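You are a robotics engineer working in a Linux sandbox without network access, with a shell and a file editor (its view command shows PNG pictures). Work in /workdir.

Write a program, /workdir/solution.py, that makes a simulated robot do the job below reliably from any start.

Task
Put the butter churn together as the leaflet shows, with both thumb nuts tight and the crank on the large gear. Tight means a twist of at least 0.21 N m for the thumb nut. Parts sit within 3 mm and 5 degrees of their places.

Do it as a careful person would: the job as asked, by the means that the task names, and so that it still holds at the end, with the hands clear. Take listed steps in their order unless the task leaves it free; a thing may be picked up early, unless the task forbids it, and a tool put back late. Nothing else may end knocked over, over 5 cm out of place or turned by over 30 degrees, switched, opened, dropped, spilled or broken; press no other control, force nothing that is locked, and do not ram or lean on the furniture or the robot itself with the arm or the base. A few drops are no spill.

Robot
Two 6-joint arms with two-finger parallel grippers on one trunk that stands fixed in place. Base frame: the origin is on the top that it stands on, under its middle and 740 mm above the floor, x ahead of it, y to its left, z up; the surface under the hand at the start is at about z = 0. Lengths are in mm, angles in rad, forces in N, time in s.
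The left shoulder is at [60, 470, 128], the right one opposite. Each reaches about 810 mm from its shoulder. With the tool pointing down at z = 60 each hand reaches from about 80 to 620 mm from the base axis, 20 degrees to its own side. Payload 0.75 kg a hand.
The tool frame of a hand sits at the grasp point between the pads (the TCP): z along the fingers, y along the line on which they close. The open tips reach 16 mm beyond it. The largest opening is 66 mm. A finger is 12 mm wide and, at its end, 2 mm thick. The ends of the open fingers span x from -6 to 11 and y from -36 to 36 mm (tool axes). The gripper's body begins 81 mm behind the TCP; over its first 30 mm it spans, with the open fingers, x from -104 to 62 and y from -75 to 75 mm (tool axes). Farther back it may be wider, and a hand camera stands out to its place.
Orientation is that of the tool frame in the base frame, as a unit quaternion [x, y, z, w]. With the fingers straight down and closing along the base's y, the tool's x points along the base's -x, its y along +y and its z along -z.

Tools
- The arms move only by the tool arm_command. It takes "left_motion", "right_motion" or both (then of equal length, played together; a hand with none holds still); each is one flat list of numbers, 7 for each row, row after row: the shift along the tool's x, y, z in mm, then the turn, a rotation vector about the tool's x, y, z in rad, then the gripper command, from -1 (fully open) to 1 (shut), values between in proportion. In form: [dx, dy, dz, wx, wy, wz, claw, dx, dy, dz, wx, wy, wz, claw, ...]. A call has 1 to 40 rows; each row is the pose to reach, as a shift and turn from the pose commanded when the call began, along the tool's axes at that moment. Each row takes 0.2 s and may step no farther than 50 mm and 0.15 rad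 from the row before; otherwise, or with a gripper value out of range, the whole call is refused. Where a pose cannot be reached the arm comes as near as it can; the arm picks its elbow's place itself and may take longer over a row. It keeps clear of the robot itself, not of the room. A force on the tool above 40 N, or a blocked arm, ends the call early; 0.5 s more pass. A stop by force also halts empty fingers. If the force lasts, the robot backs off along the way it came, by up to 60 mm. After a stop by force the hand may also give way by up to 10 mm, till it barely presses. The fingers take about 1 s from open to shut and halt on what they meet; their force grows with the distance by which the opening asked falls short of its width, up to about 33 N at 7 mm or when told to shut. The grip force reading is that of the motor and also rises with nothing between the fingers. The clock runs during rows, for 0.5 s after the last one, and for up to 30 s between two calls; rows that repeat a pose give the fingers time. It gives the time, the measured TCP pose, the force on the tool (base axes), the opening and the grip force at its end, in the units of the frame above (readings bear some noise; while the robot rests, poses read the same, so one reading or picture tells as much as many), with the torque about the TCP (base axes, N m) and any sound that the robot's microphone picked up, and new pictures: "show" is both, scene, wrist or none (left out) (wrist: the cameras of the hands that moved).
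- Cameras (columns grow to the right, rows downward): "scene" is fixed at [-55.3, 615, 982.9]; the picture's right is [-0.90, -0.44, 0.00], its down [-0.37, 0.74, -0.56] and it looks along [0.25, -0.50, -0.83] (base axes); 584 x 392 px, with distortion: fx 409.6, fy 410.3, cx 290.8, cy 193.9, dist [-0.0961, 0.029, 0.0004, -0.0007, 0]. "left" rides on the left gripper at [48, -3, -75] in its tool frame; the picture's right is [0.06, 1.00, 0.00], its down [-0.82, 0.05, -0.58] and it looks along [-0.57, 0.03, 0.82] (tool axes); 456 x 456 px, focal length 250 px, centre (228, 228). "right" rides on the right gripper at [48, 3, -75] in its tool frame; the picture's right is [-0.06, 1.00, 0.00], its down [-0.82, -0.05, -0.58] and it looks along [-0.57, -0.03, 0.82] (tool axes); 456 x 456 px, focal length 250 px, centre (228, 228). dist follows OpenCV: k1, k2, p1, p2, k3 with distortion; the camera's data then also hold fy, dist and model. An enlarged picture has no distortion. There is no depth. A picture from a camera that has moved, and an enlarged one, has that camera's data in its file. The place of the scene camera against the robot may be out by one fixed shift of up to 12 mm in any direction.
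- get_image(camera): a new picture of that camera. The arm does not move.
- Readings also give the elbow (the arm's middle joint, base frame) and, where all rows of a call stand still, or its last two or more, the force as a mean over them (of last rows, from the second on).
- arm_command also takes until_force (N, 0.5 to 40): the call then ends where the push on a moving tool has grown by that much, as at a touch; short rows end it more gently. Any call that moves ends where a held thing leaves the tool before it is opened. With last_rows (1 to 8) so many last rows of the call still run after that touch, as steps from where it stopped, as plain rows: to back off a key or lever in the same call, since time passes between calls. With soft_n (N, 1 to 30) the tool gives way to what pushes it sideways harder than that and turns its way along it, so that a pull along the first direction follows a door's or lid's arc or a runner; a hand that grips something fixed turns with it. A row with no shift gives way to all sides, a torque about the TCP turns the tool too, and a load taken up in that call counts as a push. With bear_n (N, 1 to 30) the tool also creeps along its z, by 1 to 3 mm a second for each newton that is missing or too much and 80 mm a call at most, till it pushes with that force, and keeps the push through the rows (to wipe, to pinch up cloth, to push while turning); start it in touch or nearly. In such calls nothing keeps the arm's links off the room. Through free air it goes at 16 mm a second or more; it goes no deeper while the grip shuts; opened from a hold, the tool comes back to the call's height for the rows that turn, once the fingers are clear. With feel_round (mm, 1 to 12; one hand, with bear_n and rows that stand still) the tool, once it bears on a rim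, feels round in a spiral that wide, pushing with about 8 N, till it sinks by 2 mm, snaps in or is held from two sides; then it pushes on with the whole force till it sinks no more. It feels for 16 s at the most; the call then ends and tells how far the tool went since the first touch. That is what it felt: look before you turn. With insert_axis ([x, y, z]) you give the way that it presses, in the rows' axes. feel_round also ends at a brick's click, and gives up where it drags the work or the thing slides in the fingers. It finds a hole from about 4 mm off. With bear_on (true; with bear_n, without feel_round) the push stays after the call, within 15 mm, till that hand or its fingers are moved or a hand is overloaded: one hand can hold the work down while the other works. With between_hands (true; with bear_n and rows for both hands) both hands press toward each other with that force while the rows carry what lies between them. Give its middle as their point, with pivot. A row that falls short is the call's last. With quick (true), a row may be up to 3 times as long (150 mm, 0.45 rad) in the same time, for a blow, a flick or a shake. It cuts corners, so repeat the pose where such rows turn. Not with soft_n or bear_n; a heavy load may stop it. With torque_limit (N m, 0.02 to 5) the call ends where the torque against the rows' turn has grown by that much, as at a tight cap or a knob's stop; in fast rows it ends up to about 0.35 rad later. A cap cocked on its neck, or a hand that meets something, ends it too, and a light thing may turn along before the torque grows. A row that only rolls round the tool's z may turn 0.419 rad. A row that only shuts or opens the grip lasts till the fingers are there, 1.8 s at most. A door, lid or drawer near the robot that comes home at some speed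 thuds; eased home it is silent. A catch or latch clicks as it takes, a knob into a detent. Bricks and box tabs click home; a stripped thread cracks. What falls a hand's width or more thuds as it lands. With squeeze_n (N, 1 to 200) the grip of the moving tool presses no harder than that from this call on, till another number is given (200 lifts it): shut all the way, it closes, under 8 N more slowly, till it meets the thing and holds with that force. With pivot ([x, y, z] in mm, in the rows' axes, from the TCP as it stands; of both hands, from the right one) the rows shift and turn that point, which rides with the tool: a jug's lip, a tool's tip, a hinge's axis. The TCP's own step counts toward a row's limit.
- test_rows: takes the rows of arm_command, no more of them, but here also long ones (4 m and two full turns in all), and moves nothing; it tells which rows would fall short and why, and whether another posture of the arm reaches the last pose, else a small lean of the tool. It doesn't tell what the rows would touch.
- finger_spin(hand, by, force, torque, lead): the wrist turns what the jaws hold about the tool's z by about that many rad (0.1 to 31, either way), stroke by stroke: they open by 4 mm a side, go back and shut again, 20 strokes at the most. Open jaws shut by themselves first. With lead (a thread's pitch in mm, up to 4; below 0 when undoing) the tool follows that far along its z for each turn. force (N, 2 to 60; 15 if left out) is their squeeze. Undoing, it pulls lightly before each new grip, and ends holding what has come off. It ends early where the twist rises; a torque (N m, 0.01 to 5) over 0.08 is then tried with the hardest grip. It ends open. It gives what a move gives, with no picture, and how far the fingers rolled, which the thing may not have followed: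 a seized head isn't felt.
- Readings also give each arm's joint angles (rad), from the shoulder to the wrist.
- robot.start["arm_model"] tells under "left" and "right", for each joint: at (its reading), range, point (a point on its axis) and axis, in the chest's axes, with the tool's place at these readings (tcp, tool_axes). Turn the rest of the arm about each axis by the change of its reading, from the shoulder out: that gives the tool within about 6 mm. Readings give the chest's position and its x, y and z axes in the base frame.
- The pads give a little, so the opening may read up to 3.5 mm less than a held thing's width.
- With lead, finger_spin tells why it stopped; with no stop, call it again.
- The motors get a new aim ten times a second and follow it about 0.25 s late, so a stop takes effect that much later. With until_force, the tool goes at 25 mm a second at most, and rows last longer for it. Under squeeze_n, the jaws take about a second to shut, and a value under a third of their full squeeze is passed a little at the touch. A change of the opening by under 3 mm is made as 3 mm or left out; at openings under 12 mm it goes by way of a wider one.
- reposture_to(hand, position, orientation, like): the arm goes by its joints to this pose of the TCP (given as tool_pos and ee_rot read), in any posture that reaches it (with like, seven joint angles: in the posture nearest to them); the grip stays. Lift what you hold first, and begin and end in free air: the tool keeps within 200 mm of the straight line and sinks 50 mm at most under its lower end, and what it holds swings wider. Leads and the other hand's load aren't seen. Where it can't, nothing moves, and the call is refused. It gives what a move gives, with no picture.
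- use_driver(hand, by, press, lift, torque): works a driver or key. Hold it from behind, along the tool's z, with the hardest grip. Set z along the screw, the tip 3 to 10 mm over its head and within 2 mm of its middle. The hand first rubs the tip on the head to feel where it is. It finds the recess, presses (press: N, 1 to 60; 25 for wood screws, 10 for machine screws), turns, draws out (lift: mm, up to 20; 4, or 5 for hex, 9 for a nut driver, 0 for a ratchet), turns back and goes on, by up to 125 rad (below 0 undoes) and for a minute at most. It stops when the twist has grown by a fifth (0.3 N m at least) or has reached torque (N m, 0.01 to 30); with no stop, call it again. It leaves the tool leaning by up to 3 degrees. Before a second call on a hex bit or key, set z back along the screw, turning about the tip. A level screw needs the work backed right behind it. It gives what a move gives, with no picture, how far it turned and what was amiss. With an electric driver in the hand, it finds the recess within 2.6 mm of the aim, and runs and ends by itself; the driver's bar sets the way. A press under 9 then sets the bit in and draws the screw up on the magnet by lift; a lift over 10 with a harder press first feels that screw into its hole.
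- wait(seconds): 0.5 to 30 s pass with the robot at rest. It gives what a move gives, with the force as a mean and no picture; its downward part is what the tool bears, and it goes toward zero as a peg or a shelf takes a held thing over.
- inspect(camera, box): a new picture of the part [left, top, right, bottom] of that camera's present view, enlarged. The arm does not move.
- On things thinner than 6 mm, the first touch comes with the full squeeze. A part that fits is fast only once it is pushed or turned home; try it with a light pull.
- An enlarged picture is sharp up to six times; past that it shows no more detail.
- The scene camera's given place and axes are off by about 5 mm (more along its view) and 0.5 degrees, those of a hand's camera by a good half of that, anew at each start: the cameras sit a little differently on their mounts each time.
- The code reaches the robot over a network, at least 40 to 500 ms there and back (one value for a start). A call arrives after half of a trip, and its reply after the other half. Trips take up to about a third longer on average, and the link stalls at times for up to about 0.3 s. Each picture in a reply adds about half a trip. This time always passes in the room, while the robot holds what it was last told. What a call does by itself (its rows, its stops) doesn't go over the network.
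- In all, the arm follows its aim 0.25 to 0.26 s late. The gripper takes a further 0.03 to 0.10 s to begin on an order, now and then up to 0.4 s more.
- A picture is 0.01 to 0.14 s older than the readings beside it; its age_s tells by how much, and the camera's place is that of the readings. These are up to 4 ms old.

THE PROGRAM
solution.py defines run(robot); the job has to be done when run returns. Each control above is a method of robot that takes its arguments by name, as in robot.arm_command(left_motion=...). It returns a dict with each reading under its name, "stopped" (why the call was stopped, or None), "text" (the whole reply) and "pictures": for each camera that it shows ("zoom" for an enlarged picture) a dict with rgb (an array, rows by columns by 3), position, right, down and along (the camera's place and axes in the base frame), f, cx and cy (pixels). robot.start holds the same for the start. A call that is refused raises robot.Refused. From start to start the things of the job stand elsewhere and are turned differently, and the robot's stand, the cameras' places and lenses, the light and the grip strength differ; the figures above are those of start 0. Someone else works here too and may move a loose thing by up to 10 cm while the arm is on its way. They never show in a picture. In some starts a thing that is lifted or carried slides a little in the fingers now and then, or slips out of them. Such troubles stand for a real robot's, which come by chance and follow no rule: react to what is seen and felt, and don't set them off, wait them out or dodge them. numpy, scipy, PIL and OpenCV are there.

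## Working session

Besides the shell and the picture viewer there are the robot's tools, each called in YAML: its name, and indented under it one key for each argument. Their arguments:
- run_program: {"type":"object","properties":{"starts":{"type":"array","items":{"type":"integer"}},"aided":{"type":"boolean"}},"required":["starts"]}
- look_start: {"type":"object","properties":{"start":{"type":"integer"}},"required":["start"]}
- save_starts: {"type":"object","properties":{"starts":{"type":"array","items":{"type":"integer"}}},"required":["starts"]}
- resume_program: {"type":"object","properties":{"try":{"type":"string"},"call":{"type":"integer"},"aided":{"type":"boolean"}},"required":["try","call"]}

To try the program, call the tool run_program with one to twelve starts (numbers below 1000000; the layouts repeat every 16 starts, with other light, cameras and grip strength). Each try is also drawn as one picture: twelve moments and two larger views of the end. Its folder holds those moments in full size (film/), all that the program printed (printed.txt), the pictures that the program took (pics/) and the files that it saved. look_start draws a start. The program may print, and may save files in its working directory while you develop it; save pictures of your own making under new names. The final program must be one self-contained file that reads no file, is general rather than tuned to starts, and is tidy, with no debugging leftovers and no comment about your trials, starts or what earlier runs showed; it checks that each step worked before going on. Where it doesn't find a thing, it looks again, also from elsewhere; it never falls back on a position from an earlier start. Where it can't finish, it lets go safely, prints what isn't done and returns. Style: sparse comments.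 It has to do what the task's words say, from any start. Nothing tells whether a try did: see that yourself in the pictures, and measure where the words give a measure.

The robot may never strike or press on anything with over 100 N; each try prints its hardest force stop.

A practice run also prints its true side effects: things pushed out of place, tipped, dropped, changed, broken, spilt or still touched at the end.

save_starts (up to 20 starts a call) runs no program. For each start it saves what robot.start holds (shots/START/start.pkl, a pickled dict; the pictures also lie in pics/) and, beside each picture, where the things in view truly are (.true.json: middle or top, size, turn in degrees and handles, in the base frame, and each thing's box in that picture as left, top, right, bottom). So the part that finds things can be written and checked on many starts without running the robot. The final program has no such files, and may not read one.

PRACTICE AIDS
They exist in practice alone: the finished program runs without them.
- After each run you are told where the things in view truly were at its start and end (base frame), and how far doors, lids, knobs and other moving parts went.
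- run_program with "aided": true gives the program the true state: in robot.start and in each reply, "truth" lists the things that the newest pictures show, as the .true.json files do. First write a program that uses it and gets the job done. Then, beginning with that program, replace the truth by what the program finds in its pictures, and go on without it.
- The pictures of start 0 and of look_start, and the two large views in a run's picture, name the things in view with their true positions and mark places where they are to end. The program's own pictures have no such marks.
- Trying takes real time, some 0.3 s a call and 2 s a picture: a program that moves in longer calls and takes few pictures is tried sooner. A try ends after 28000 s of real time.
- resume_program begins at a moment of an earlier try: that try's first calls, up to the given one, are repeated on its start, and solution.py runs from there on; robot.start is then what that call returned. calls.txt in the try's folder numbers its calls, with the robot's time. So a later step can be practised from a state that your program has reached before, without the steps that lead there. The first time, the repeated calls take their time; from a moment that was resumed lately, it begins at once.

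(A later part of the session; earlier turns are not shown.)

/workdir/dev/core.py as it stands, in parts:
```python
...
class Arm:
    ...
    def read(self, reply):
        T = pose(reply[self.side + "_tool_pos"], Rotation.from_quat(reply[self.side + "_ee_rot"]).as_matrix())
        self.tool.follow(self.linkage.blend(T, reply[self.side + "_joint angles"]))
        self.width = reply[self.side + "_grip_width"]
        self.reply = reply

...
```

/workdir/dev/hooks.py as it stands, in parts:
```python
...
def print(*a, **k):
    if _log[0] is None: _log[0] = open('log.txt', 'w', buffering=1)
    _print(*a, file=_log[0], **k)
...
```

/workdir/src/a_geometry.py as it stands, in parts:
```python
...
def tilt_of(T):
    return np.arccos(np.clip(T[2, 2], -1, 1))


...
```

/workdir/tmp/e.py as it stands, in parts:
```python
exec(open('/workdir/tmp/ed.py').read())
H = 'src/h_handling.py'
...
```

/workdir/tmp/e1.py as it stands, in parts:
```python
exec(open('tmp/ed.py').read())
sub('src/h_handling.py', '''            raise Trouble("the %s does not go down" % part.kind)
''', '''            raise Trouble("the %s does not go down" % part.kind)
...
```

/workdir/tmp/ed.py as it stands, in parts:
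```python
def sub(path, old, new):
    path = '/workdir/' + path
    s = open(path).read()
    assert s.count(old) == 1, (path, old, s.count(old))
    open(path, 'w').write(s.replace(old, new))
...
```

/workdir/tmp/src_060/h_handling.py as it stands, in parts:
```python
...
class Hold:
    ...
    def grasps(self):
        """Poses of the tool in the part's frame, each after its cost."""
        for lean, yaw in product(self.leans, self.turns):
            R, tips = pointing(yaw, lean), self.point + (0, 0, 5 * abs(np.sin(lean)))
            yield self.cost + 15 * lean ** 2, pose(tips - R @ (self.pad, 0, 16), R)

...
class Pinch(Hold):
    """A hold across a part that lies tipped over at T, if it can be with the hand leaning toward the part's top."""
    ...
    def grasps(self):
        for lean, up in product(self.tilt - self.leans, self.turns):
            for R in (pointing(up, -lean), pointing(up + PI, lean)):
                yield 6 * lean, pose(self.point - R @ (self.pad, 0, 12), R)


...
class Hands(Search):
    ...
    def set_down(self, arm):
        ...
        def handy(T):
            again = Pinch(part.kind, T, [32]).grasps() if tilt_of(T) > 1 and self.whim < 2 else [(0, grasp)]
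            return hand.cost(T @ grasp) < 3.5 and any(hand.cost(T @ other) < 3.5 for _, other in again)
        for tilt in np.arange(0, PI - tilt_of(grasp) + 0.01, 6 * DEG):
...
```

View /workdir/tmp/m.png

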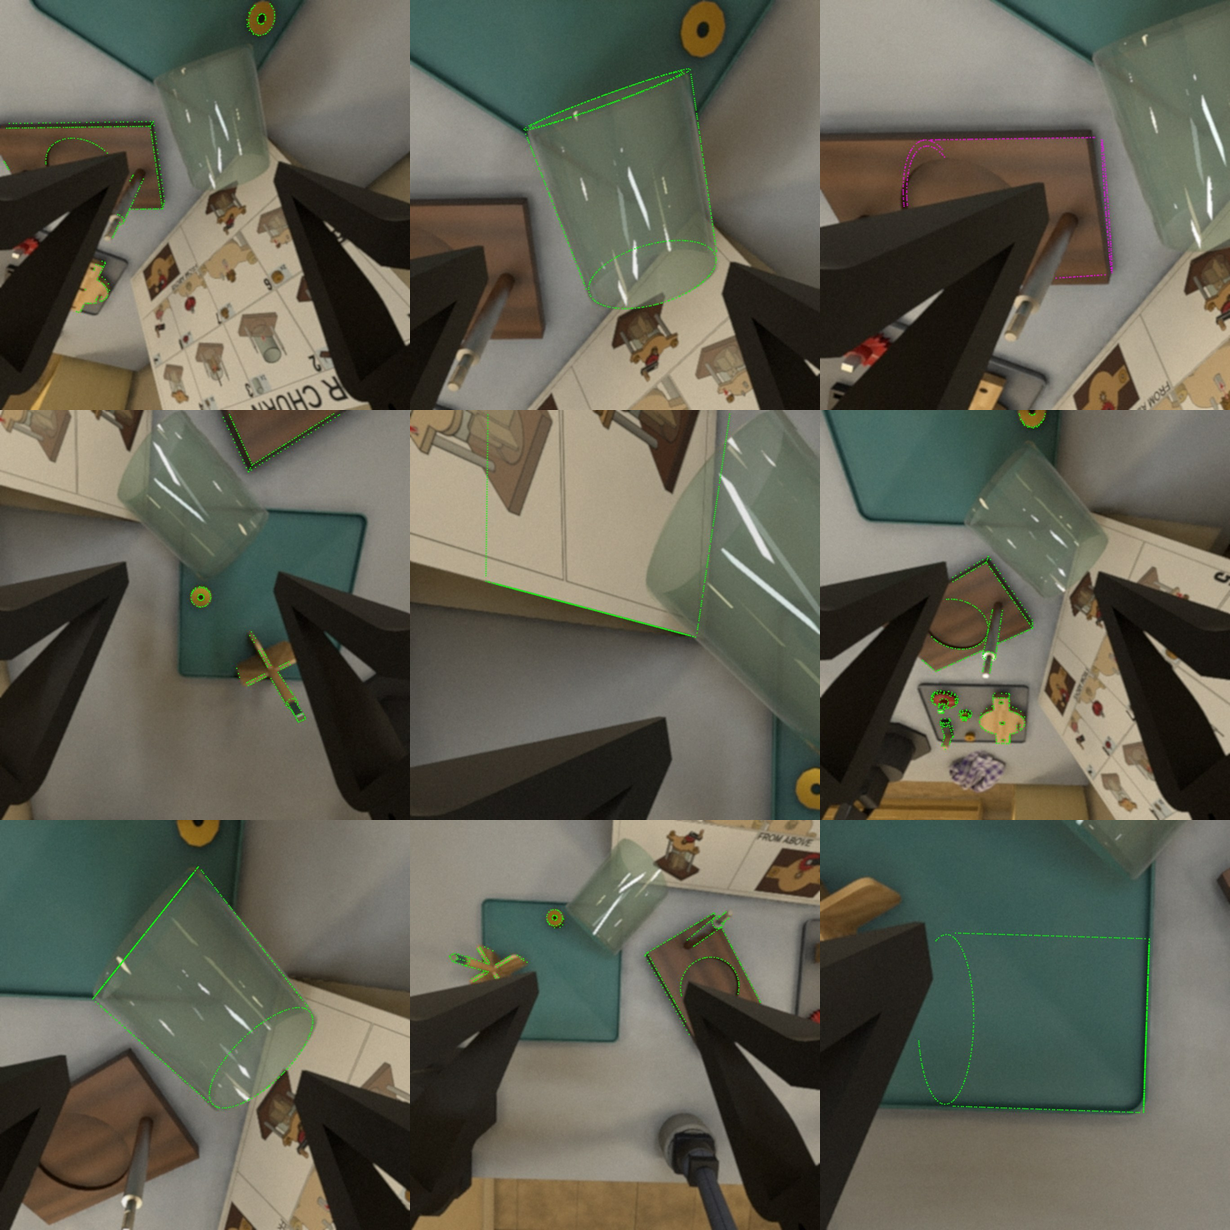

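```bash
cd /workdir; cp tmp/src_060/a_geometry.py src/; python3 - <<'EOF'
exec(open('/workdir/tmp/ed.py').read())
sub('src/h_handling.py', '''            again = Pinch(part.kind, T, [32]).grasps() if tilt_of(T) > 1 and self.whim < 2 else [(0, grasp)]
''', '''            tipped = tilt_of(T) > 1 and part.kind in Pinch.WAISTS and self.whim < 2
            again = Pinch(part.kind, T, [32]).grasps() if tipped else [(0, grasp)]
''')
EOF
./mk.sh dev/main.py; cat > tmp/chk.py <<'EOF'
import sys, glob, re
for d in sorted(glob.glob('runs/%s_*' % sys.argv[1])):
    L = open(d + '/log.txt').read()
    print(d[5:], re.findall(r'peak ([\d.]+)', L), [t[:70] for t in re.findall(r'TROUBLE (.*)', L)])
EOF
```

```text
(no output)
```

run_program:
  starts: [117,118,119,120,121,122,123,124,125,126,127,128]

```text
start 117: the program ran to its end; ended at 1072 s after 663 calls; force stops 0; side effects: none; picture: runs/062_start117/film.png
truly, at the start (base frame, mm): churn stand middle [311.0, -128.0, 82.0], turned -25.0 degrees; churn jar middle [449.0, 234.0, 64.0], turned -87.0 degrees; churn dasher middle [361.0, 367.0, 77.0], turned 127.0 degrees; churn lid middle [435.0, -382.0, 22.0], turned -91.0 degrees; small gear middle [343.0, -364.0, 14.0], turned -91.0 degrees; large gear middle [305.0, -304.0, 22.0], turned -91.0 degrees; churn crank middle [153.0, -357.0, 22.0], turned -81.0 degrees; thumb nut middle [359.0, 260.0, 12.0], turned 61.0 degrees; thumb nut middle [346.0, -445.0, 12.0], turned 89.0 degrees; grey prep tray middle [373.0, -380.0, 6.0], turned -91.0 degrees; teal prep tray middle [392.0, 287.0, 6.0], turned -87.0 degrees; napkin middle [326.0, -684.0, 18.0], its own corners [[304.0, -685.0, 1.0], [258.0, -757.0, 1.0], [353.0, -686.0, 1.0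], [361.0, -560.0, 3.0]], 23% lying open
truly, at the end (base frame, mm): churn stand middle [308.0, -133.0, 82.0], turned -26.0 degrees; churn jar middle [309.0, -133.0, 76.0], turned -88.0 degrees; churn dasher middle [308.0, -133.0, 95.0], turned 60.0 degrees; churn lid middle [308.0, -133.0, 148.0], turned 154.0 degrees; small gear middle [308.0, -133.0, 158.0], turned -32.0 degrees; large gear middle [290.0, -169.0, 166.0], turned -32.0 degrees; churn crank middle [304.0, -147.0, 191.0], turned 58.0 degrees; thumb nut middle [232.0, -96.0, 155.0], turned -110.0 degrees; thumb nut middle [384.0, -170.0, 155.0], turned 88.0 degrees; grey prep tray middle [373.0, -380.0, 6.0], turned -91.0 degrees; napkin middle [326.0, -684.0, 18.0], its own corners [[304.0, -685.0, 1.0], [258.0, -757.0, 1.0], [353.0, -686.0, 1.0], [361.0, -560.0, 3.0]], 23% lying open; teal prep tray middle [392.0, 287.0, 6.0], turned -87.0 degrees
DONE 663 calls, clock 1071.5 troubles []

start 118: the program ran to its end; ended at 1510 s after 716 calls; force stops 0; side effects: none; picture: runs/062_start118/film.png
truly, at the start (base frame, mm): churn stand middle [283.0, 36.0, 82.0], turned 136.0 degrees; churn jar middle [356.0, 330.0, 64.0], turned -96.0 degrees; churn dasher middle [236.0, 457.0, 77.0], turned -8.0 degrees; churn lid middle [380.0, -256.0, 22.0], turned -88.0 degrees; small gear middle [292.0, -260.0, 14.0], turned 13.0 degrees; large gear middle [261.0, -171.0, 22.0], turned -115.0 degrees; churn crank middle [235.0, -312.0, 26.0], turned -88.0 degrees; thumb nut middle [403.0, 439.0, 12.0], turned 169.0 degrees; thumb nut middle [282.0, -338.0, 12.0], turned -179.0 degrees; napkin middle [276.0, -584.0, 18.0], its own corners [[254.0, -585.0, 1.0], [208.0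, -657.0, 1.0], [303.0, -586.0, 1.0], [311.0, -460.0, 3.0]], 23% lying open; churn leaflet middle [563.0, 30.0, 133.0], turned -90.0 degrees; grey prep tray middle [318.0, -259.0, 6.0], turned -88.0 degrees; teal prep tray middle [307.0, 390.0, 6.0], turned -96.0 degrees
truly, at the end (base frame, mm): churn stand middle [282.0, 35.0, 82.0], turned 131.0 degrees; churn jar middle [281.0, 35.0, 76.0], turned -134.0 degrees; churn dasher middle [283.0, 35.0, 95.0], turned -39.0 degrees; churn lid middle [283.0, 35.0, 148.0], turned -49.0 degrees; small gear middle [283.0, 35.0, 158.0], turned -39.0 degrees; large gear middle [314.0, 61.0, 166.0], turned -47.0 degrees; churn crank middle [295.0, 43.0, 191.0], turned -137.0 degrees; thumb nut middle [227.0, 99.0, 155.0], turned 97.0 degrees; thumb nut middle [338.0, -30.0, 155.0], turned -174.0 degrees; napkin middle [276.0, -584.0, 18.0], its own corners [[254.0, -585.0, 1.0], [208.0, -657.0, 1.0], [303.0, -586.0, 1.0], [311.0, -460.0, 3.0]], 23% lying open; teal prep tray middle [307.0, 390.0, 6.0], turned -96.0 degrees; grey prep tray middle [318.0, -258.0, 6.0], turned -88.0 degrees
DONE 716 calls, clock 1509.8 troubles ['the dasher is not where it was', 'the right arm was stopped: stopped in row 7 (right hand): th', 'the right arm was stopped: stopped in row 12 (right hand): t']

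start 119: the program ran to its end; ended at 1306 s after 673 calls; force stops 0; side effects: none; picture: runs/062_start119/film.png
truly, at the start (base frame, mm): churn stand middle [293.0, 128.0, 82.0], turned 177.0 degrees; churn jar middle [239.0, 362.0, 64.0], turned 170.0 degrees; churn dasher middle [370.0, 382.0, 77.0], turned -45.0 degrees; churn lid middle [382.0, -249.0, 22.0], turned -92.0 degrees; small gear middle [290.0, -231.0, 14.0], turned -92.0 degrees; large gear middle [285.0, -158.0, 22.0], turned 174.0 degrees; churn crank middle [218.0, -200.0, 26.0], turned -104.0 degrees; thumb nut middle [292.0, -311.0, 12.0], turned 88.0 degrees; grey prep tray middle [320.0, -247.0, 6.0], turned -92.0 degrees; churn leaflet middle [563.0, 80.0, 133.0], turned -90.0 degrees; teal prep tray middle [310.0, 423.0, 6.0], turned -97.0 degrees; napkin middle [276.0, -534.0, 18.0], its own corners [[254.0, -535.0, 1.0], [209.0, -607.0, 1.0], [303.0, -536.0, 1.0], [311.0, -410.0, 3.0]], 23% lying open
truly, at the end (base frame, mm): churn stand middle [293.0, 133.0, 82.0], turned 177.0 degrees; churn jar middle [294.0, 134.0, 76.0], turned 160.0 degrees; churn dasher middle [292.0, 134.0, 95.0], turned -48.0 degrees; churn lid middle [292.0, 134.0, 148.0], turned 177.0 degrees; small gear middle [292.0, 134.0, 158.0], turned -138.0 degrees; large gear middle [290.0, 94.0, 166.0], turned 131.0 degrees; churn crank middle [307.0, 74.0, 191.0], turned -48.0 degrees; thumb nut middle [378.0, 128.0, 155.0], turned 68.0 degrees; napkin middle [276.0, -534.0, 18.0], its own corners [[254.0, -535.0, 1.0], [209.0, -607.0, 1.0], [303.0, -536.0, 1.0], [311.0, -410.0, 3.0]], 23% lying open; teal prep tray middle [310.0, 423.0, 6.0], turned -97.0 degrees; grey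 prep tray middle [319.0, -247.0, 6.0], turned -92.0 degrees
DONE 673 calls, clock 1305.7 troubles []

start 120: the program ran to its end; ended at 1130 s after 678 calls; force stops 0; side effects: none; picture: runs/062_start120/film.png
truly, at the start (base frame, mm): churn stand middle [408.0, -64.0, 82.0], turned -76.0 degrees; churn jar middle [406.0, 306.0, 64.0], turned -65.0 degrees; churn dasher middle [249.0, 379.0, 77.0], turned -85.0 degrees; churn lid middle [430.0, -340.0, 22.0], turned -90.0 degrees; small gear middle [334.0, -398.0, 14.0], turned 14.0 degrees; large gear middle [298.0, -265.0, 22.0], turned -90.0 degrees; churn crank middle [277.0, -402.0, 26.0], turned 81.0 degrees; thumb nut middle [307.0, 277.0, 12.0], turned 42.0 degrees; thumb nut middle [343.0, -448.0, 12.0], turned 106.0 degrees; grey prep tray middle [368.0, -340.0, 6.0], turned -90.0 degrees; teal prep tray middle [333.0, 333.0, 6.0], turned -65.0 degrees
truly, at the end (base frame, mm): churn stand middle [399.0, -45.0, 82.0], turned -70.0 degrees; churn jar middle [400.0, -46.0, 76.0], turned -154.0 degrees; churn dasher middle [400.0, -45.0, 95.0], turned 140.0 degrees; churn lid middle [400.0, -45.0, 148.0], turned -70.0 degrees; small gear middle [400.0, -45.0, 158.0], turned 49.0 degrees; large gear middle [438.0, -31.0, 166.0], turned -148.0 degrees; churn crank middle [415.0, -46.0, 191.0], turned -148.0 degrees; thumb nut middle [370.0, 35.0, 155.0], turned 18.0 degrees; thumb nut middle [429.0, -124.0, 155.0], turned -150.0 degrees; napkin middle [326.0, -634.0, 18.0], its own corners [[304.0, -635.0, 1.0], [258.0, -707.0, 1.0], [353.0, -636.0, 1.0], [361.0, -510.0, 3.0]], 23% lying open; teal prep tray middle [333.0, 333.0, 6.0], turned -65.0 degrees; grey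 prep tray middle [368.0, -340.0, 6.0], turned -90.0 degrees
DONE 678 calls, clock 1130.3 troubles ['the lid is not where it was']

start 121: the program ran to its end; ended at 1132 s after 597 calls; force stops 0; side effects: none; picture: runs/062_start121/film.png
truly, at the start (base frame, mm): churn stand middle [358.0, 29.0, 82.0], turned 40.0 degrees; churn jar middle [427.0, 288.0, 64.0], turned -91.0 degrees; churn dasher middle [407.0, 419.0, 77.0], turned -148.0 degrees; churn lid middle [430.0, -340.0, 22.0], turned -90.0 degrees; small gear middle [338.0, -325.0, 14.0], turned -90.0 degrees; large gear middle [278.0, -257.0, 22.0], turned 103.0 degrees; churn crank middle [196.0, -346.0, 22.0], turned -73.0 degrees; thumb nut middle [342.0, 319.0, 12.0], turned -111.0 degrees; thumb nut middle [338.0, -390.0, 12.0], turned -174.0 degrees; churn leaflet middle [613.0, -20.0, 133.0], turned -90.0 degrees; grey prep tray middle [368.0, -340.0, 6.0], turned -90.0 degrees; teal prep tray middle [373.0, 344.0, 6.0], turned -91.0 degrees
truly, at the end (base frame, mm): churn stand middle [357.0, 31.0, 82.0], turned 42.0 degrees; churn jar middle [358.0, 30.0, 76.0], turned -141.0 degrees; churn dasher middle [357.0, 30.0, 95.0], turned 129.0 degrees; churn lid middle [357.0, 30.0, 148.0], turned -138.0 degrees; small gear middle [357.0, 30.0, 158.0], turned -142.0 degrees; large gear middle [384.0, 0.0, 166.0], turned 150.0 degrees; churn crank middle [397.0, 22.0, 191.0], turned 60.0 degrees; thumb nut middle [420.0, 88.0, 155.0], turned -143.0 degrees; thumb nut middle [294.0, -26.0, 155.0], turned -157.0 degrees; napkin middle [326.0, -634.0, 18.0], its own corners [[304.0, -635.0, 1.0], [259.0, -707.0, 1.0], [353.0, -636.0, 1.0], [361.0, -510.0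, 3.0]], 23% lying open; teal prep tray middle [373.0, 344.0, 6.0], turned -91.0 degrees; grey prep tray middle [368.0, -340.0, 6.0], turned -90.0 degrees
DONE 597 calls, clock 1131.7 troubles []

start 122: the program ran to its end; ended at 1105 s after 642 calls; force stops 0; side effects: none; picture: runs/062_start122/film.png
truly, at the start (base frame, mm): churn stand middle [416.0, -24.0, 82.0], turned 97.0 degrees; churn jar middle [423.0, 295.0, 64.0], turned -90.0 degrees; churn dasher middle [292.0, 358.0, 77.0], turned -19.0 degrees; churn lid middle [431.0, -292.0, 22.0], turned -89.0 degrees; small gear middle [339.0, -279.0, 14.0], turned -89.0 degrees; large gear middle [298.0, -219.0, 22.0], turned -89.0 degrees; churn crank middle [185.0, -251.0, 22.0], turned 100.0 degrees; thumb nut middle [473.0, 403.0, 12.0], turned 160.0 degrees; thumb nut middle [345.0, -358.0, 12.0], turned 91.0 degrees; grey prep tray middle [369.0, -293.0, 6.0], turned -89.0 degrees; churn leaflet middle [613.0, 30.0, 133.0], turned -90.0 degrees; teal prep tray middle [368.0, 350.0, 6.0], turned -90.0 degrees; napkin middle [326.0, -584.0, 18.0], its own corners [[304.0, -585.0, 1.0], [258.0, -657.0, 1.0], [353.0, -586.0, 1.0], [361.0, -460.0, 3.0]], 23% lying open
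truly, at the end (base frame, mm): churn stand middle [409.0, -22.0, 82.0], turned 97.0 degrees; churn jar middle [410.0, -22.0, 76.0], turned -169.0 degrees; churn dasher middle [408.0, -23.0, 95.0], turned -129.0 degrees; churn lid middle [409.0, -23.0, 148.0], turned -83.0 degrees; small gear middle [408.0, -23.0, 158.0], turned -40.0 degrees; large gear middle [449.0, -18.0, 166.0], turned 4.0 degrees; churn crank middle [450.0, -45.0, 191.0], turned -86.0 degrees; thumb nut middle [399.0, 62.0, 155.0], turned 33.0 degrees; thumb nut middle [419.0, -107.0, 155.0], turned 79.0 degrees; napkin middle [326.0, -584.0, 18.0], its own corners [[304.0, -585.0, 1.0], [258.0, -657.0, 1.0], [353.0, -586.0, 1.0], [361.0, -460.0, 3.0]], 23% lying open; teal prep tray middle [368.0, 350.0, 6.0], turned -90.0 degrees; grey prep tray middle [369.0, -293.0, 6.0], turned -89.0 degrees
DONE 642 calls, clock 1104.6 troubles []

start 123: the program ran to its end; ended at 1182 s after 671 calls; force stops 0; side effects: none; picture: runs/062_start123/film.png
truly, at the start (base frame, mm): churn stand middle [415.0, -13.0, 82.0], turned 87.0 degrees; churn jar middle [407.0, 275.0, 64.0], turned -77.0 degrees; churn dasher middle [256.0, 375.0, 77.0], turned -179.0 degrees; churn lid middle [432.0, -349.0, 22.0], turned -92.0 degrees; small gear middle [337.0, -344.0, 14.0], turned 125.0 degrees; large gear middle [302.0, -270.0, 22.0], turned -92.0 degrees; churn crank middle [106.0, -318.0, 22.0], turned 127.0 degrees; thumb nut middle [393.0, 357.0, 12.0], turned -145.0 degrees; thumb nut middle [343.0, -412.0, 12.0], turned 88.0 degrees; grey prep tray middle [370.0, -347.0, 6.0], turned -92.0 degrees; teal prep tray middle [341.0, 316.0, 6.0], turned -77.0 degrees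; napkin middle [326.0, -634.0, 18.0], its own corners [[304.0, -635.0, 1.0], [258.0, -707.0, 1.0], [353.0, -636.0, 1.0], [361.0, -510.0, 3.0]], 23% lying open
truly, at the end (base frame, mm): churn stand middle [413.0, -11.0, 82.0], turned 85.0 degrees; churn jar middle [413.0, -12.0, 76.0], turned -148.0 degrees; churn dasher middle [412.0, -12.0, 95.0], turned 50.0 degrees; churn lid middle [412.0, -12.0, 148.0], turned -95.0 degrees; small gear middle [412.0, -12.0, 158.0], turned -131.0 degrees; large gear middle [453.0, -16.0, 166.0], turned -153.0 degrees; churn crank middle [429.0, -28.0, 191.0], turned -153.0 degrees; thumb nut middle [420.0, 74.0, 155.0], turned -160.0 degrees; thumb nut middle [405.0, -95.0, 155.0], turned 94.0 degrees; napkin middle [326.0, -634.0, 18.0], its own corners [[304.0, -635.0, 1.0], [258.0, -707.0, 1.0], [353.0, -636.0, 1.0], [361.0, -510.0, 3.0]], 23% lying open; grey prep tray middle [370.0, -347.0, 6.0], turned -92.0 degrees; teal prep tray middle [341.0, 316.0, 6.0], turned -77.0 degrees
DONE 671 calls, clock 1182.4 troubles []

start 124: the program ran to its end; ended at 1068 s after 615 calls; force stops 0; side effects: none; picture: runs/062_start124/film.png
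truly, at the start (base frame, mm): churn stand middle [344.0, 42.0, 82.0], turned -53.0 degrees; churn jar middle [426.0, 279.0, 64.0], turned -86.0 degrees; churn dasher middle [295.0, 329.0, 77.0], turned -30.0 degrees; churn lid middle [427.0, -305.0, 22.0], turned -94.0 degrees; small gear middle [338.0, -313.0, 14.0], turned -92.0 degrees; large gear middle [303.0, -239.0, 22.0], turned -124.0 degrees; churn crank middle [195.0, -326.0, 22.0], turned -25.0 degrees; thumb nut middle [448.0, 399.0, 12.0], turned 116.0 degrees; thumb nut middle [336.0, -363.0, 12.0], turned 86.0 degrees; grey prep tray middle [366.0, -300.0, 6.0], turned -94.0 degrees; churn leaflet middle [613.0, 30.0, 133.0], turned -90.0 degrees; teal prep tray middle [367.0, 329.0, 6.0], turned -86.0 degrees; napkin middle [326.0, -584.0, 18.0], its own corners [[304.0, -585.0, 1.0], [259.0, -657.0, 1.0], [353.0, -586.0, 1.0], [361.0, -460.0, 3.0]], 23% lying open
truly, at the end (base frame, mm): churn stand middle [337.0, 27.0, 82.0], turned -62.0 degrees; churn jar middle [337.0, 27.0, 76.0], turned -119.0 degrees; churn dasher middle [337.0, 28.0, 95.0], turned -63.0 degrees; churn lid middle [337.0, 28.0, 148.0], turned -61.0 degrees; small gear middle [337.0, 28.0, 158.0], turned -153.0 degrees; large gear middle [373.0, 47.0, 166.0], turned -176.0 degrees; churn crank middle [375.0, 21.0, 191.0], turned -86.0 degrees; thumb nut middle [296.0, 102.0, 155.0], turned 132.0 degrees; thumb nut middle [378.0, -47.0, 155.0], turned 56.0 degrees; napkin middle [326.0, -584.0, 18.0], its own corners [[304.0, -585.0, 1.0], [259.0, -657.0, 1.0], [353.0, -586.0, 1.0], [361.0, -460.0, 3.0]], 23% lying open; teal prep tray middle [367.0, 329.0, 6.0], turned -86.0 degrees; grey prep tray middle [366.0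, -300.0, 6.0], turned -94.0 degrees
DONE 615 calls, clock 1067.6 troubles ['the large gear is not where it was']

start 125: the program ran to its end; ended at 1011 s after 616 calls; force stops 0; side effects: none; picture: runs/062_start125/film.png
truly, at the start (base frame, mm): churn stand middle [296.0, -18.0, 82.0], turned -146.0 degrees; churn jar middle [247.0, 202.0, 64.0], turned 77.0 degrees; churn dasher middle [302.0, 349.0, 77.0], turned -57.0 degrees; churn lid middle [374.0, -319.0, 22.0], turned -88.0 degrees; small gear middle [282.0, -307.0, 14.0], turned -88.0 degrees; large gear middle [240.0, -248.0, 22.0], turned -88.0 degrees; churn crank middle [229.0, -374.0, 26.0], turned -88.0 degrees; thumb nut middle [400.0, 263.0, 12.0], turned 70.0 degrees; thumb nut middle [287.0, -406.0, 12.0], turned -143.0 degrees; teal prep tray middle [307.0, 266.0, 6.0], turned -89.0 degrees; grey prep tray middle [312.0, -321.0, 6.0], turned -88.0 degrees; napkin middle [276.0, -634.0, 18.0], its own corners [[254.0, -635.0, 1.0], [209.0, -707.0, 1.0], [303.0, -636.0, 1.0], [311.0, -510.0, 3.0]], 23% lying open
truly, at the end (base frame, mm): churn stand middle [297.0, -15.0, 82.0], turned -144.0 degrees; churn jar middle [297.0, -16.0, 76.0], turned 101.0 degrees; churn dasher middle [298.0, -14.0, 95.0], turned -132.0 degrees; churn lid middle [297.0, -14.0, 148.0], turned -144.0 degrees; small gear middle [298.0, -15.0, 158.0], turned -43.0 degrees; large gear middle [321.0, -46.0, 166.0], turned -83.0 degrees; churn crank middle [319.0, -20.0, 191.0], turned 97.0 degrees; thumb nut middle [366.0, 35.0, 155.0], turned 2.0 degrees; thumb nut middle [228.0, -65.0, 155.0], turned -36.0 degrees; napkin middle [276.0, -634.0, 18.0], its own corners [[254.0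, -635.0, 1.0], [209.0, -707.0, 1.0], [303.0, -636.0, 1.0], [311.0, -510.0, 3.0]], 23% lying open; grey prep tray middle [312.0, -321.0, 6.0], turned -88.0 degrees; teal prep tray middle [307.0, 266.0, 6.0], turned -89.0 degrees
DONE 616 calls, clock 1010.9 troubles ['the dasher is not where it was']

start 126: the program ran to its end; ended at 1120 s after 658 calls; force stops 0; side effects: none; picture: runs/062_start126/film.png
truly, at the start (base frame, mm): churn stand middle [340.0, 73.0, 82.0], turned -145.0 degrees; churn jar middle [385.0, 331.0, 64.0], turned -100.0 degrees; churn dasher middle [390.0, 458.0, 77.0], turned 178.0 degrees; churn lid middle [430.0, -240.0, 22.0], turned -90.0 degrees; small gear middle [338.0, -225.0, 14.0], turned -90.0 degrees; large gear middle [298.0, -165.0, 22.0], turned -90.0 degrees; churn crank middle [167.0, -242.0, 22.0], turned -48.0 degrees; thumb nut middle [290.0, 367.0, 12.0], turned -19.0 degrees; thumb nut middle [337.0, -288.0, 12.0], turned 9.0 degrees; grey prep tray middle [368.0, -240.0, 6.0], turned -90.0 degrees; churn leaflet middle [603.0, 141.0, 133.0], turned -90.0 degrees; teal prep tray middle [340.0, 394.0, 6.0], turned -100.0 degrees; napkin middle [326.0, -534.0, 18.0], its own corners [[304.0, -535.0, 1.0], [258.0, -607.0, 1.0], [353.0, -536.0, 1.0], [361.0, -410.0, 3.0]], 23% lying open
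truly, at the end (base frame, mm): churn stand middle [338.0, 79.0, 82.0], turned -144.0 degrees; churn jar middle [338.0, 77.0, 76.0], turned -139.0 degrees; churn dasher middle [338.0, 79.0, 95.0], turned -174.0 degrees; churn lid middle [338.0, 79.0, 148.0], turned -144.0 degrees; small gear middle [338.0, 78.0, 158.0], turned -174.0 degrees; large gear middle [362.0, 47.0, 166.0], turned -154.0 degrees; churn crank middle [339.0, 35.0, 191.0], turned -154.0 degrees; thumb nut middle [406.0, 129.0, 155.0], turned -58.0 degrees; thumb nut middle [269.0, 28.0, 155.0], turned 49.0 degrees; napkin middle [326.0, -534.0, 18.0], its own corners [[304.0, -535.0, 1.0], [258.0, -607.0, 1.0], [353.0, -536.0, 1.0], [361.0, -410.0, 3.0]], 23% lying open; teal prep tray middle [340.0, 394.0, 6.0], turned -100.0 degrees; grey prep tray middle [368.0, -240.0, 6.0], turned -90.0 degrees
DONE 658 calls, clock 1119.6 troubles ['the dasher is not where it was', 'the right arm was stopped: stopped in row 4 (right hand): th']

start 127: the program ran to its end; ended at 1121 s after 641 calls; force stops 0; side effects: none; picture: runs/062_start127/film.png
truly, at the start (base frame, mm): churn stand middle [333.0, -42.0, 82.0], turned -3.0 degrees; churn jar middle [395.0, 276.0, 64.0], turned -100.0 degrees; churn dasher middle [289.0, 366.0, 77.0], turned -29.0 degrees; churn lid middle [430.0, -340.0, 22.0], turned -90.0 degrees; small gear middle [338.0, -325.0, 14.0], turned -90.0 degrees; large gear middle [298.0, -265.0, 22.0], turned -90.0 degrees; churn crank middle [166.0, -324.0, 22.0], turned -83.0 degrees; thumb nut middle [394.0, 382.0, 12.0], turned -170.0 degrees; thumb nut middle [343.0, -405.0, 12.0], turned 90.0 degrees; grey prep tray middle [368.0, -340.0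, 6.0], turned -90.0 degrees; teal prep tray middle [351.0, 340.0, 6.0], turned -100.0 degrees; napkin middle [326.0, -634.0, 18.0], its own corners [[304.0, -635.0, 1.0], [259.0, -707.0, 1.0], [353.0, -636.0, 1.0], [361.0, -510.0, 3.0]], 23% lying open
truly, at the end (base frame, mm): churn stand middle [328.0, -62.0, 82.0], turned -12.0 degrees; churn jar middle [329.0, -62.0, 76.0], turned 175.0 degrees; churn dasher middle [328.0, -61.0, 95.0], turned -72.0 degrees; churn lid middle [329.0, -61.0, 148.0], turned 168.0 degrees; small gear middle [328.0, -61.0, 158.0], turned -72.0 degrees; large gear middle [321.0, -101.0, 166.0], turned -91.0 degrees; churn crank middle [322.0, -74.0, 191.0], turned 89.0 degrees; thumb nut middle [245.0, -44.0, 155.0], turned 164.0 degrees; thumb nut middle [411.0, -79.0, 155.0], turned 29.0 degrees; napkin middle [326.0, -634.0, 18.0], its own corners [[304.0, -635.0, 1.0], [259.0, -707.0, 1.0], [353.0, -636.0, 1.0], [361.0, -510.0, 3.0]], 23% lying open; grey prep tray middle [368.0, -340.0, 6.0], turned -90.0 degrees; teal prep tray middle [351.0, 340.0, 6.0], turned -100.0 degrees
DONE 641 calls, clock 1121.2 troubles []

start 128: the program ran to its end; ended at 1201 s after 657 calls; force stops 0; side effects: none; picture: runs/062_start128/film.png
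truly, at the start (base frame, mm): churn stand middle [304.0, 27.0, 82.0], turned 6.0 degrees; churn jar middle [445.0, 377.0, 64.0], turned -89.0 degrees; churn dasher middle [311.0, 461.0, 77.0], turned 52.0 degrees; churn lid middle [441.0, -282.0, 22.0], turned 81.0 degrees; small gear middle [338.0, -225.0, 14.0], turned -90.0 degrees; large gear middle [298.0, -165.0, 22.0], turned -90.0 degrees; churn crank middle [153.0, -281.0, 22.0], turned -26.0 degrees; thumb nut middle [475.0, 462.0, 12.0], turned -84.0 degrees; thumb nut middle [279.0, -348.0, 12.0], turned -24.0 degrees; grey prep tray middle [368.0, -240.0, 6.0], turned -90.0 degrees; teal prep tray middle [389.0, 432.0, 6.0], turned -89.0 degrees; napkin middle [326.0, -534.0, 18.0], its own corners [[304.0, -535.0, 1.0], [258.0, -607.0, 1.0], [353.0, -536.0, 1.0], [361.0, -410.0, 3.0]], 23% lying open; churn leaflet middle [613.0, 80.0, 133.0], turned -90.0 degrees
truly, at the end (base frame, mm): churn stand middle [307.0, 42.0, 82.0], turned 12.0 degrees; churn jar middle [309.0, 41.0, 76.0], turned -113.0 degrees; churn dasher middle [308.0, 42.0, 95.0], turned 42.0 degrees; churn lid middle [308.0, 42.0, 148.0], turned 12.0 degrees; small gear middle [308.0, 42.0, 158.0], turned -138.0 degrees; large gear middle [299.0, 82.0, 166.0], turned -140.0 degrees; churn crank middle [279.0, 66.0, 191.0], turned -140.0 degrees; thumb nut middle [391.0, 60.0, 155.0], turned -158.0 degrees; thumb nut middle [224.0, 24.0, 155.0], turned 172.0 degrees; napkin middle [326.0, -534.0, 18.0], its own corners [[304.0, -535.0, 1.0], [258.0, -607.0, 1.0], [353.0, -536.0, 1.0], [361.0, -410.0, 3.0]], 23% lying open; teal prep tray middle [389.0, 432.0, 6.0], turned -89.0 degrees; grey prep tray middle [368.0, -240.0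, 6.0], turned -90.0 degrees
DONE 657 calls, clock 1201.0 troubles ['the left arm was stopped: stopped in row 7 (left hand): the ']
```

```bash
cd /workdir; ls; wc -l src/*.py; cat mk.sh; python3 tmp/chk.py 062 | tail -40
```

```text
dev
ev.sh
mk.sh
pics
res.sh
runs
shots
show.sh
solution.py
src
start0
tmp
  345 src/a_geometry.py
  206 src/b_belief.py
  201 src/c_vision.py
  155 src/d_arm.py
  137 src/e_room.py
  105 src/f_bench.py
  244 src/g_search.py
  402 src/h_handling.py
  284 src/i_churn.py
   17 src/z_run.py
 2096 total
#!/bin/bash
cd /workdir; cat src/[a-y]_*.py > dev/core.py; cat dev/core.py dev/hooks.py "$@" > solution.py; python3 -c "import ast;ast.parse(open('solution.py').read())"
062_start117 ['0.39', '0.35'] []
062_start118 ['0.41', '0.38'] ['the dasher is not where it was', 'the right arm was stopped: stopped in row 7 (right hand): the held thi', 'the right arm was stopped: stopped in row 12 (right hand): the held th']
062_start119 ['0.37', '0.38'] []
062_start120 ['0.42', '0.36'] ['the lid is not where it was']
062_start121 ['0.37', '0.40'] []
062_start122 ['0.36', '0.37'] []
062_start123 ['0.38', '0.36'] []
062_start124 ['0.36', '0.37'] ['the large gear is not where it was']
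062_start125 ['0.34', '0.38'] ['the dasher is not where it was']
062_start126 ['0.34', '0.35'] ['the dasher is not where it was', 'the right arm was stopped: stopped in row 4 (right hand): the held thi']
062_start127 ['0.35', '0.34'] []
062_start128 ['0.36', '0.34'] ['the left arm was stopped: stopped in row 7 (left hand): the held thing']
```

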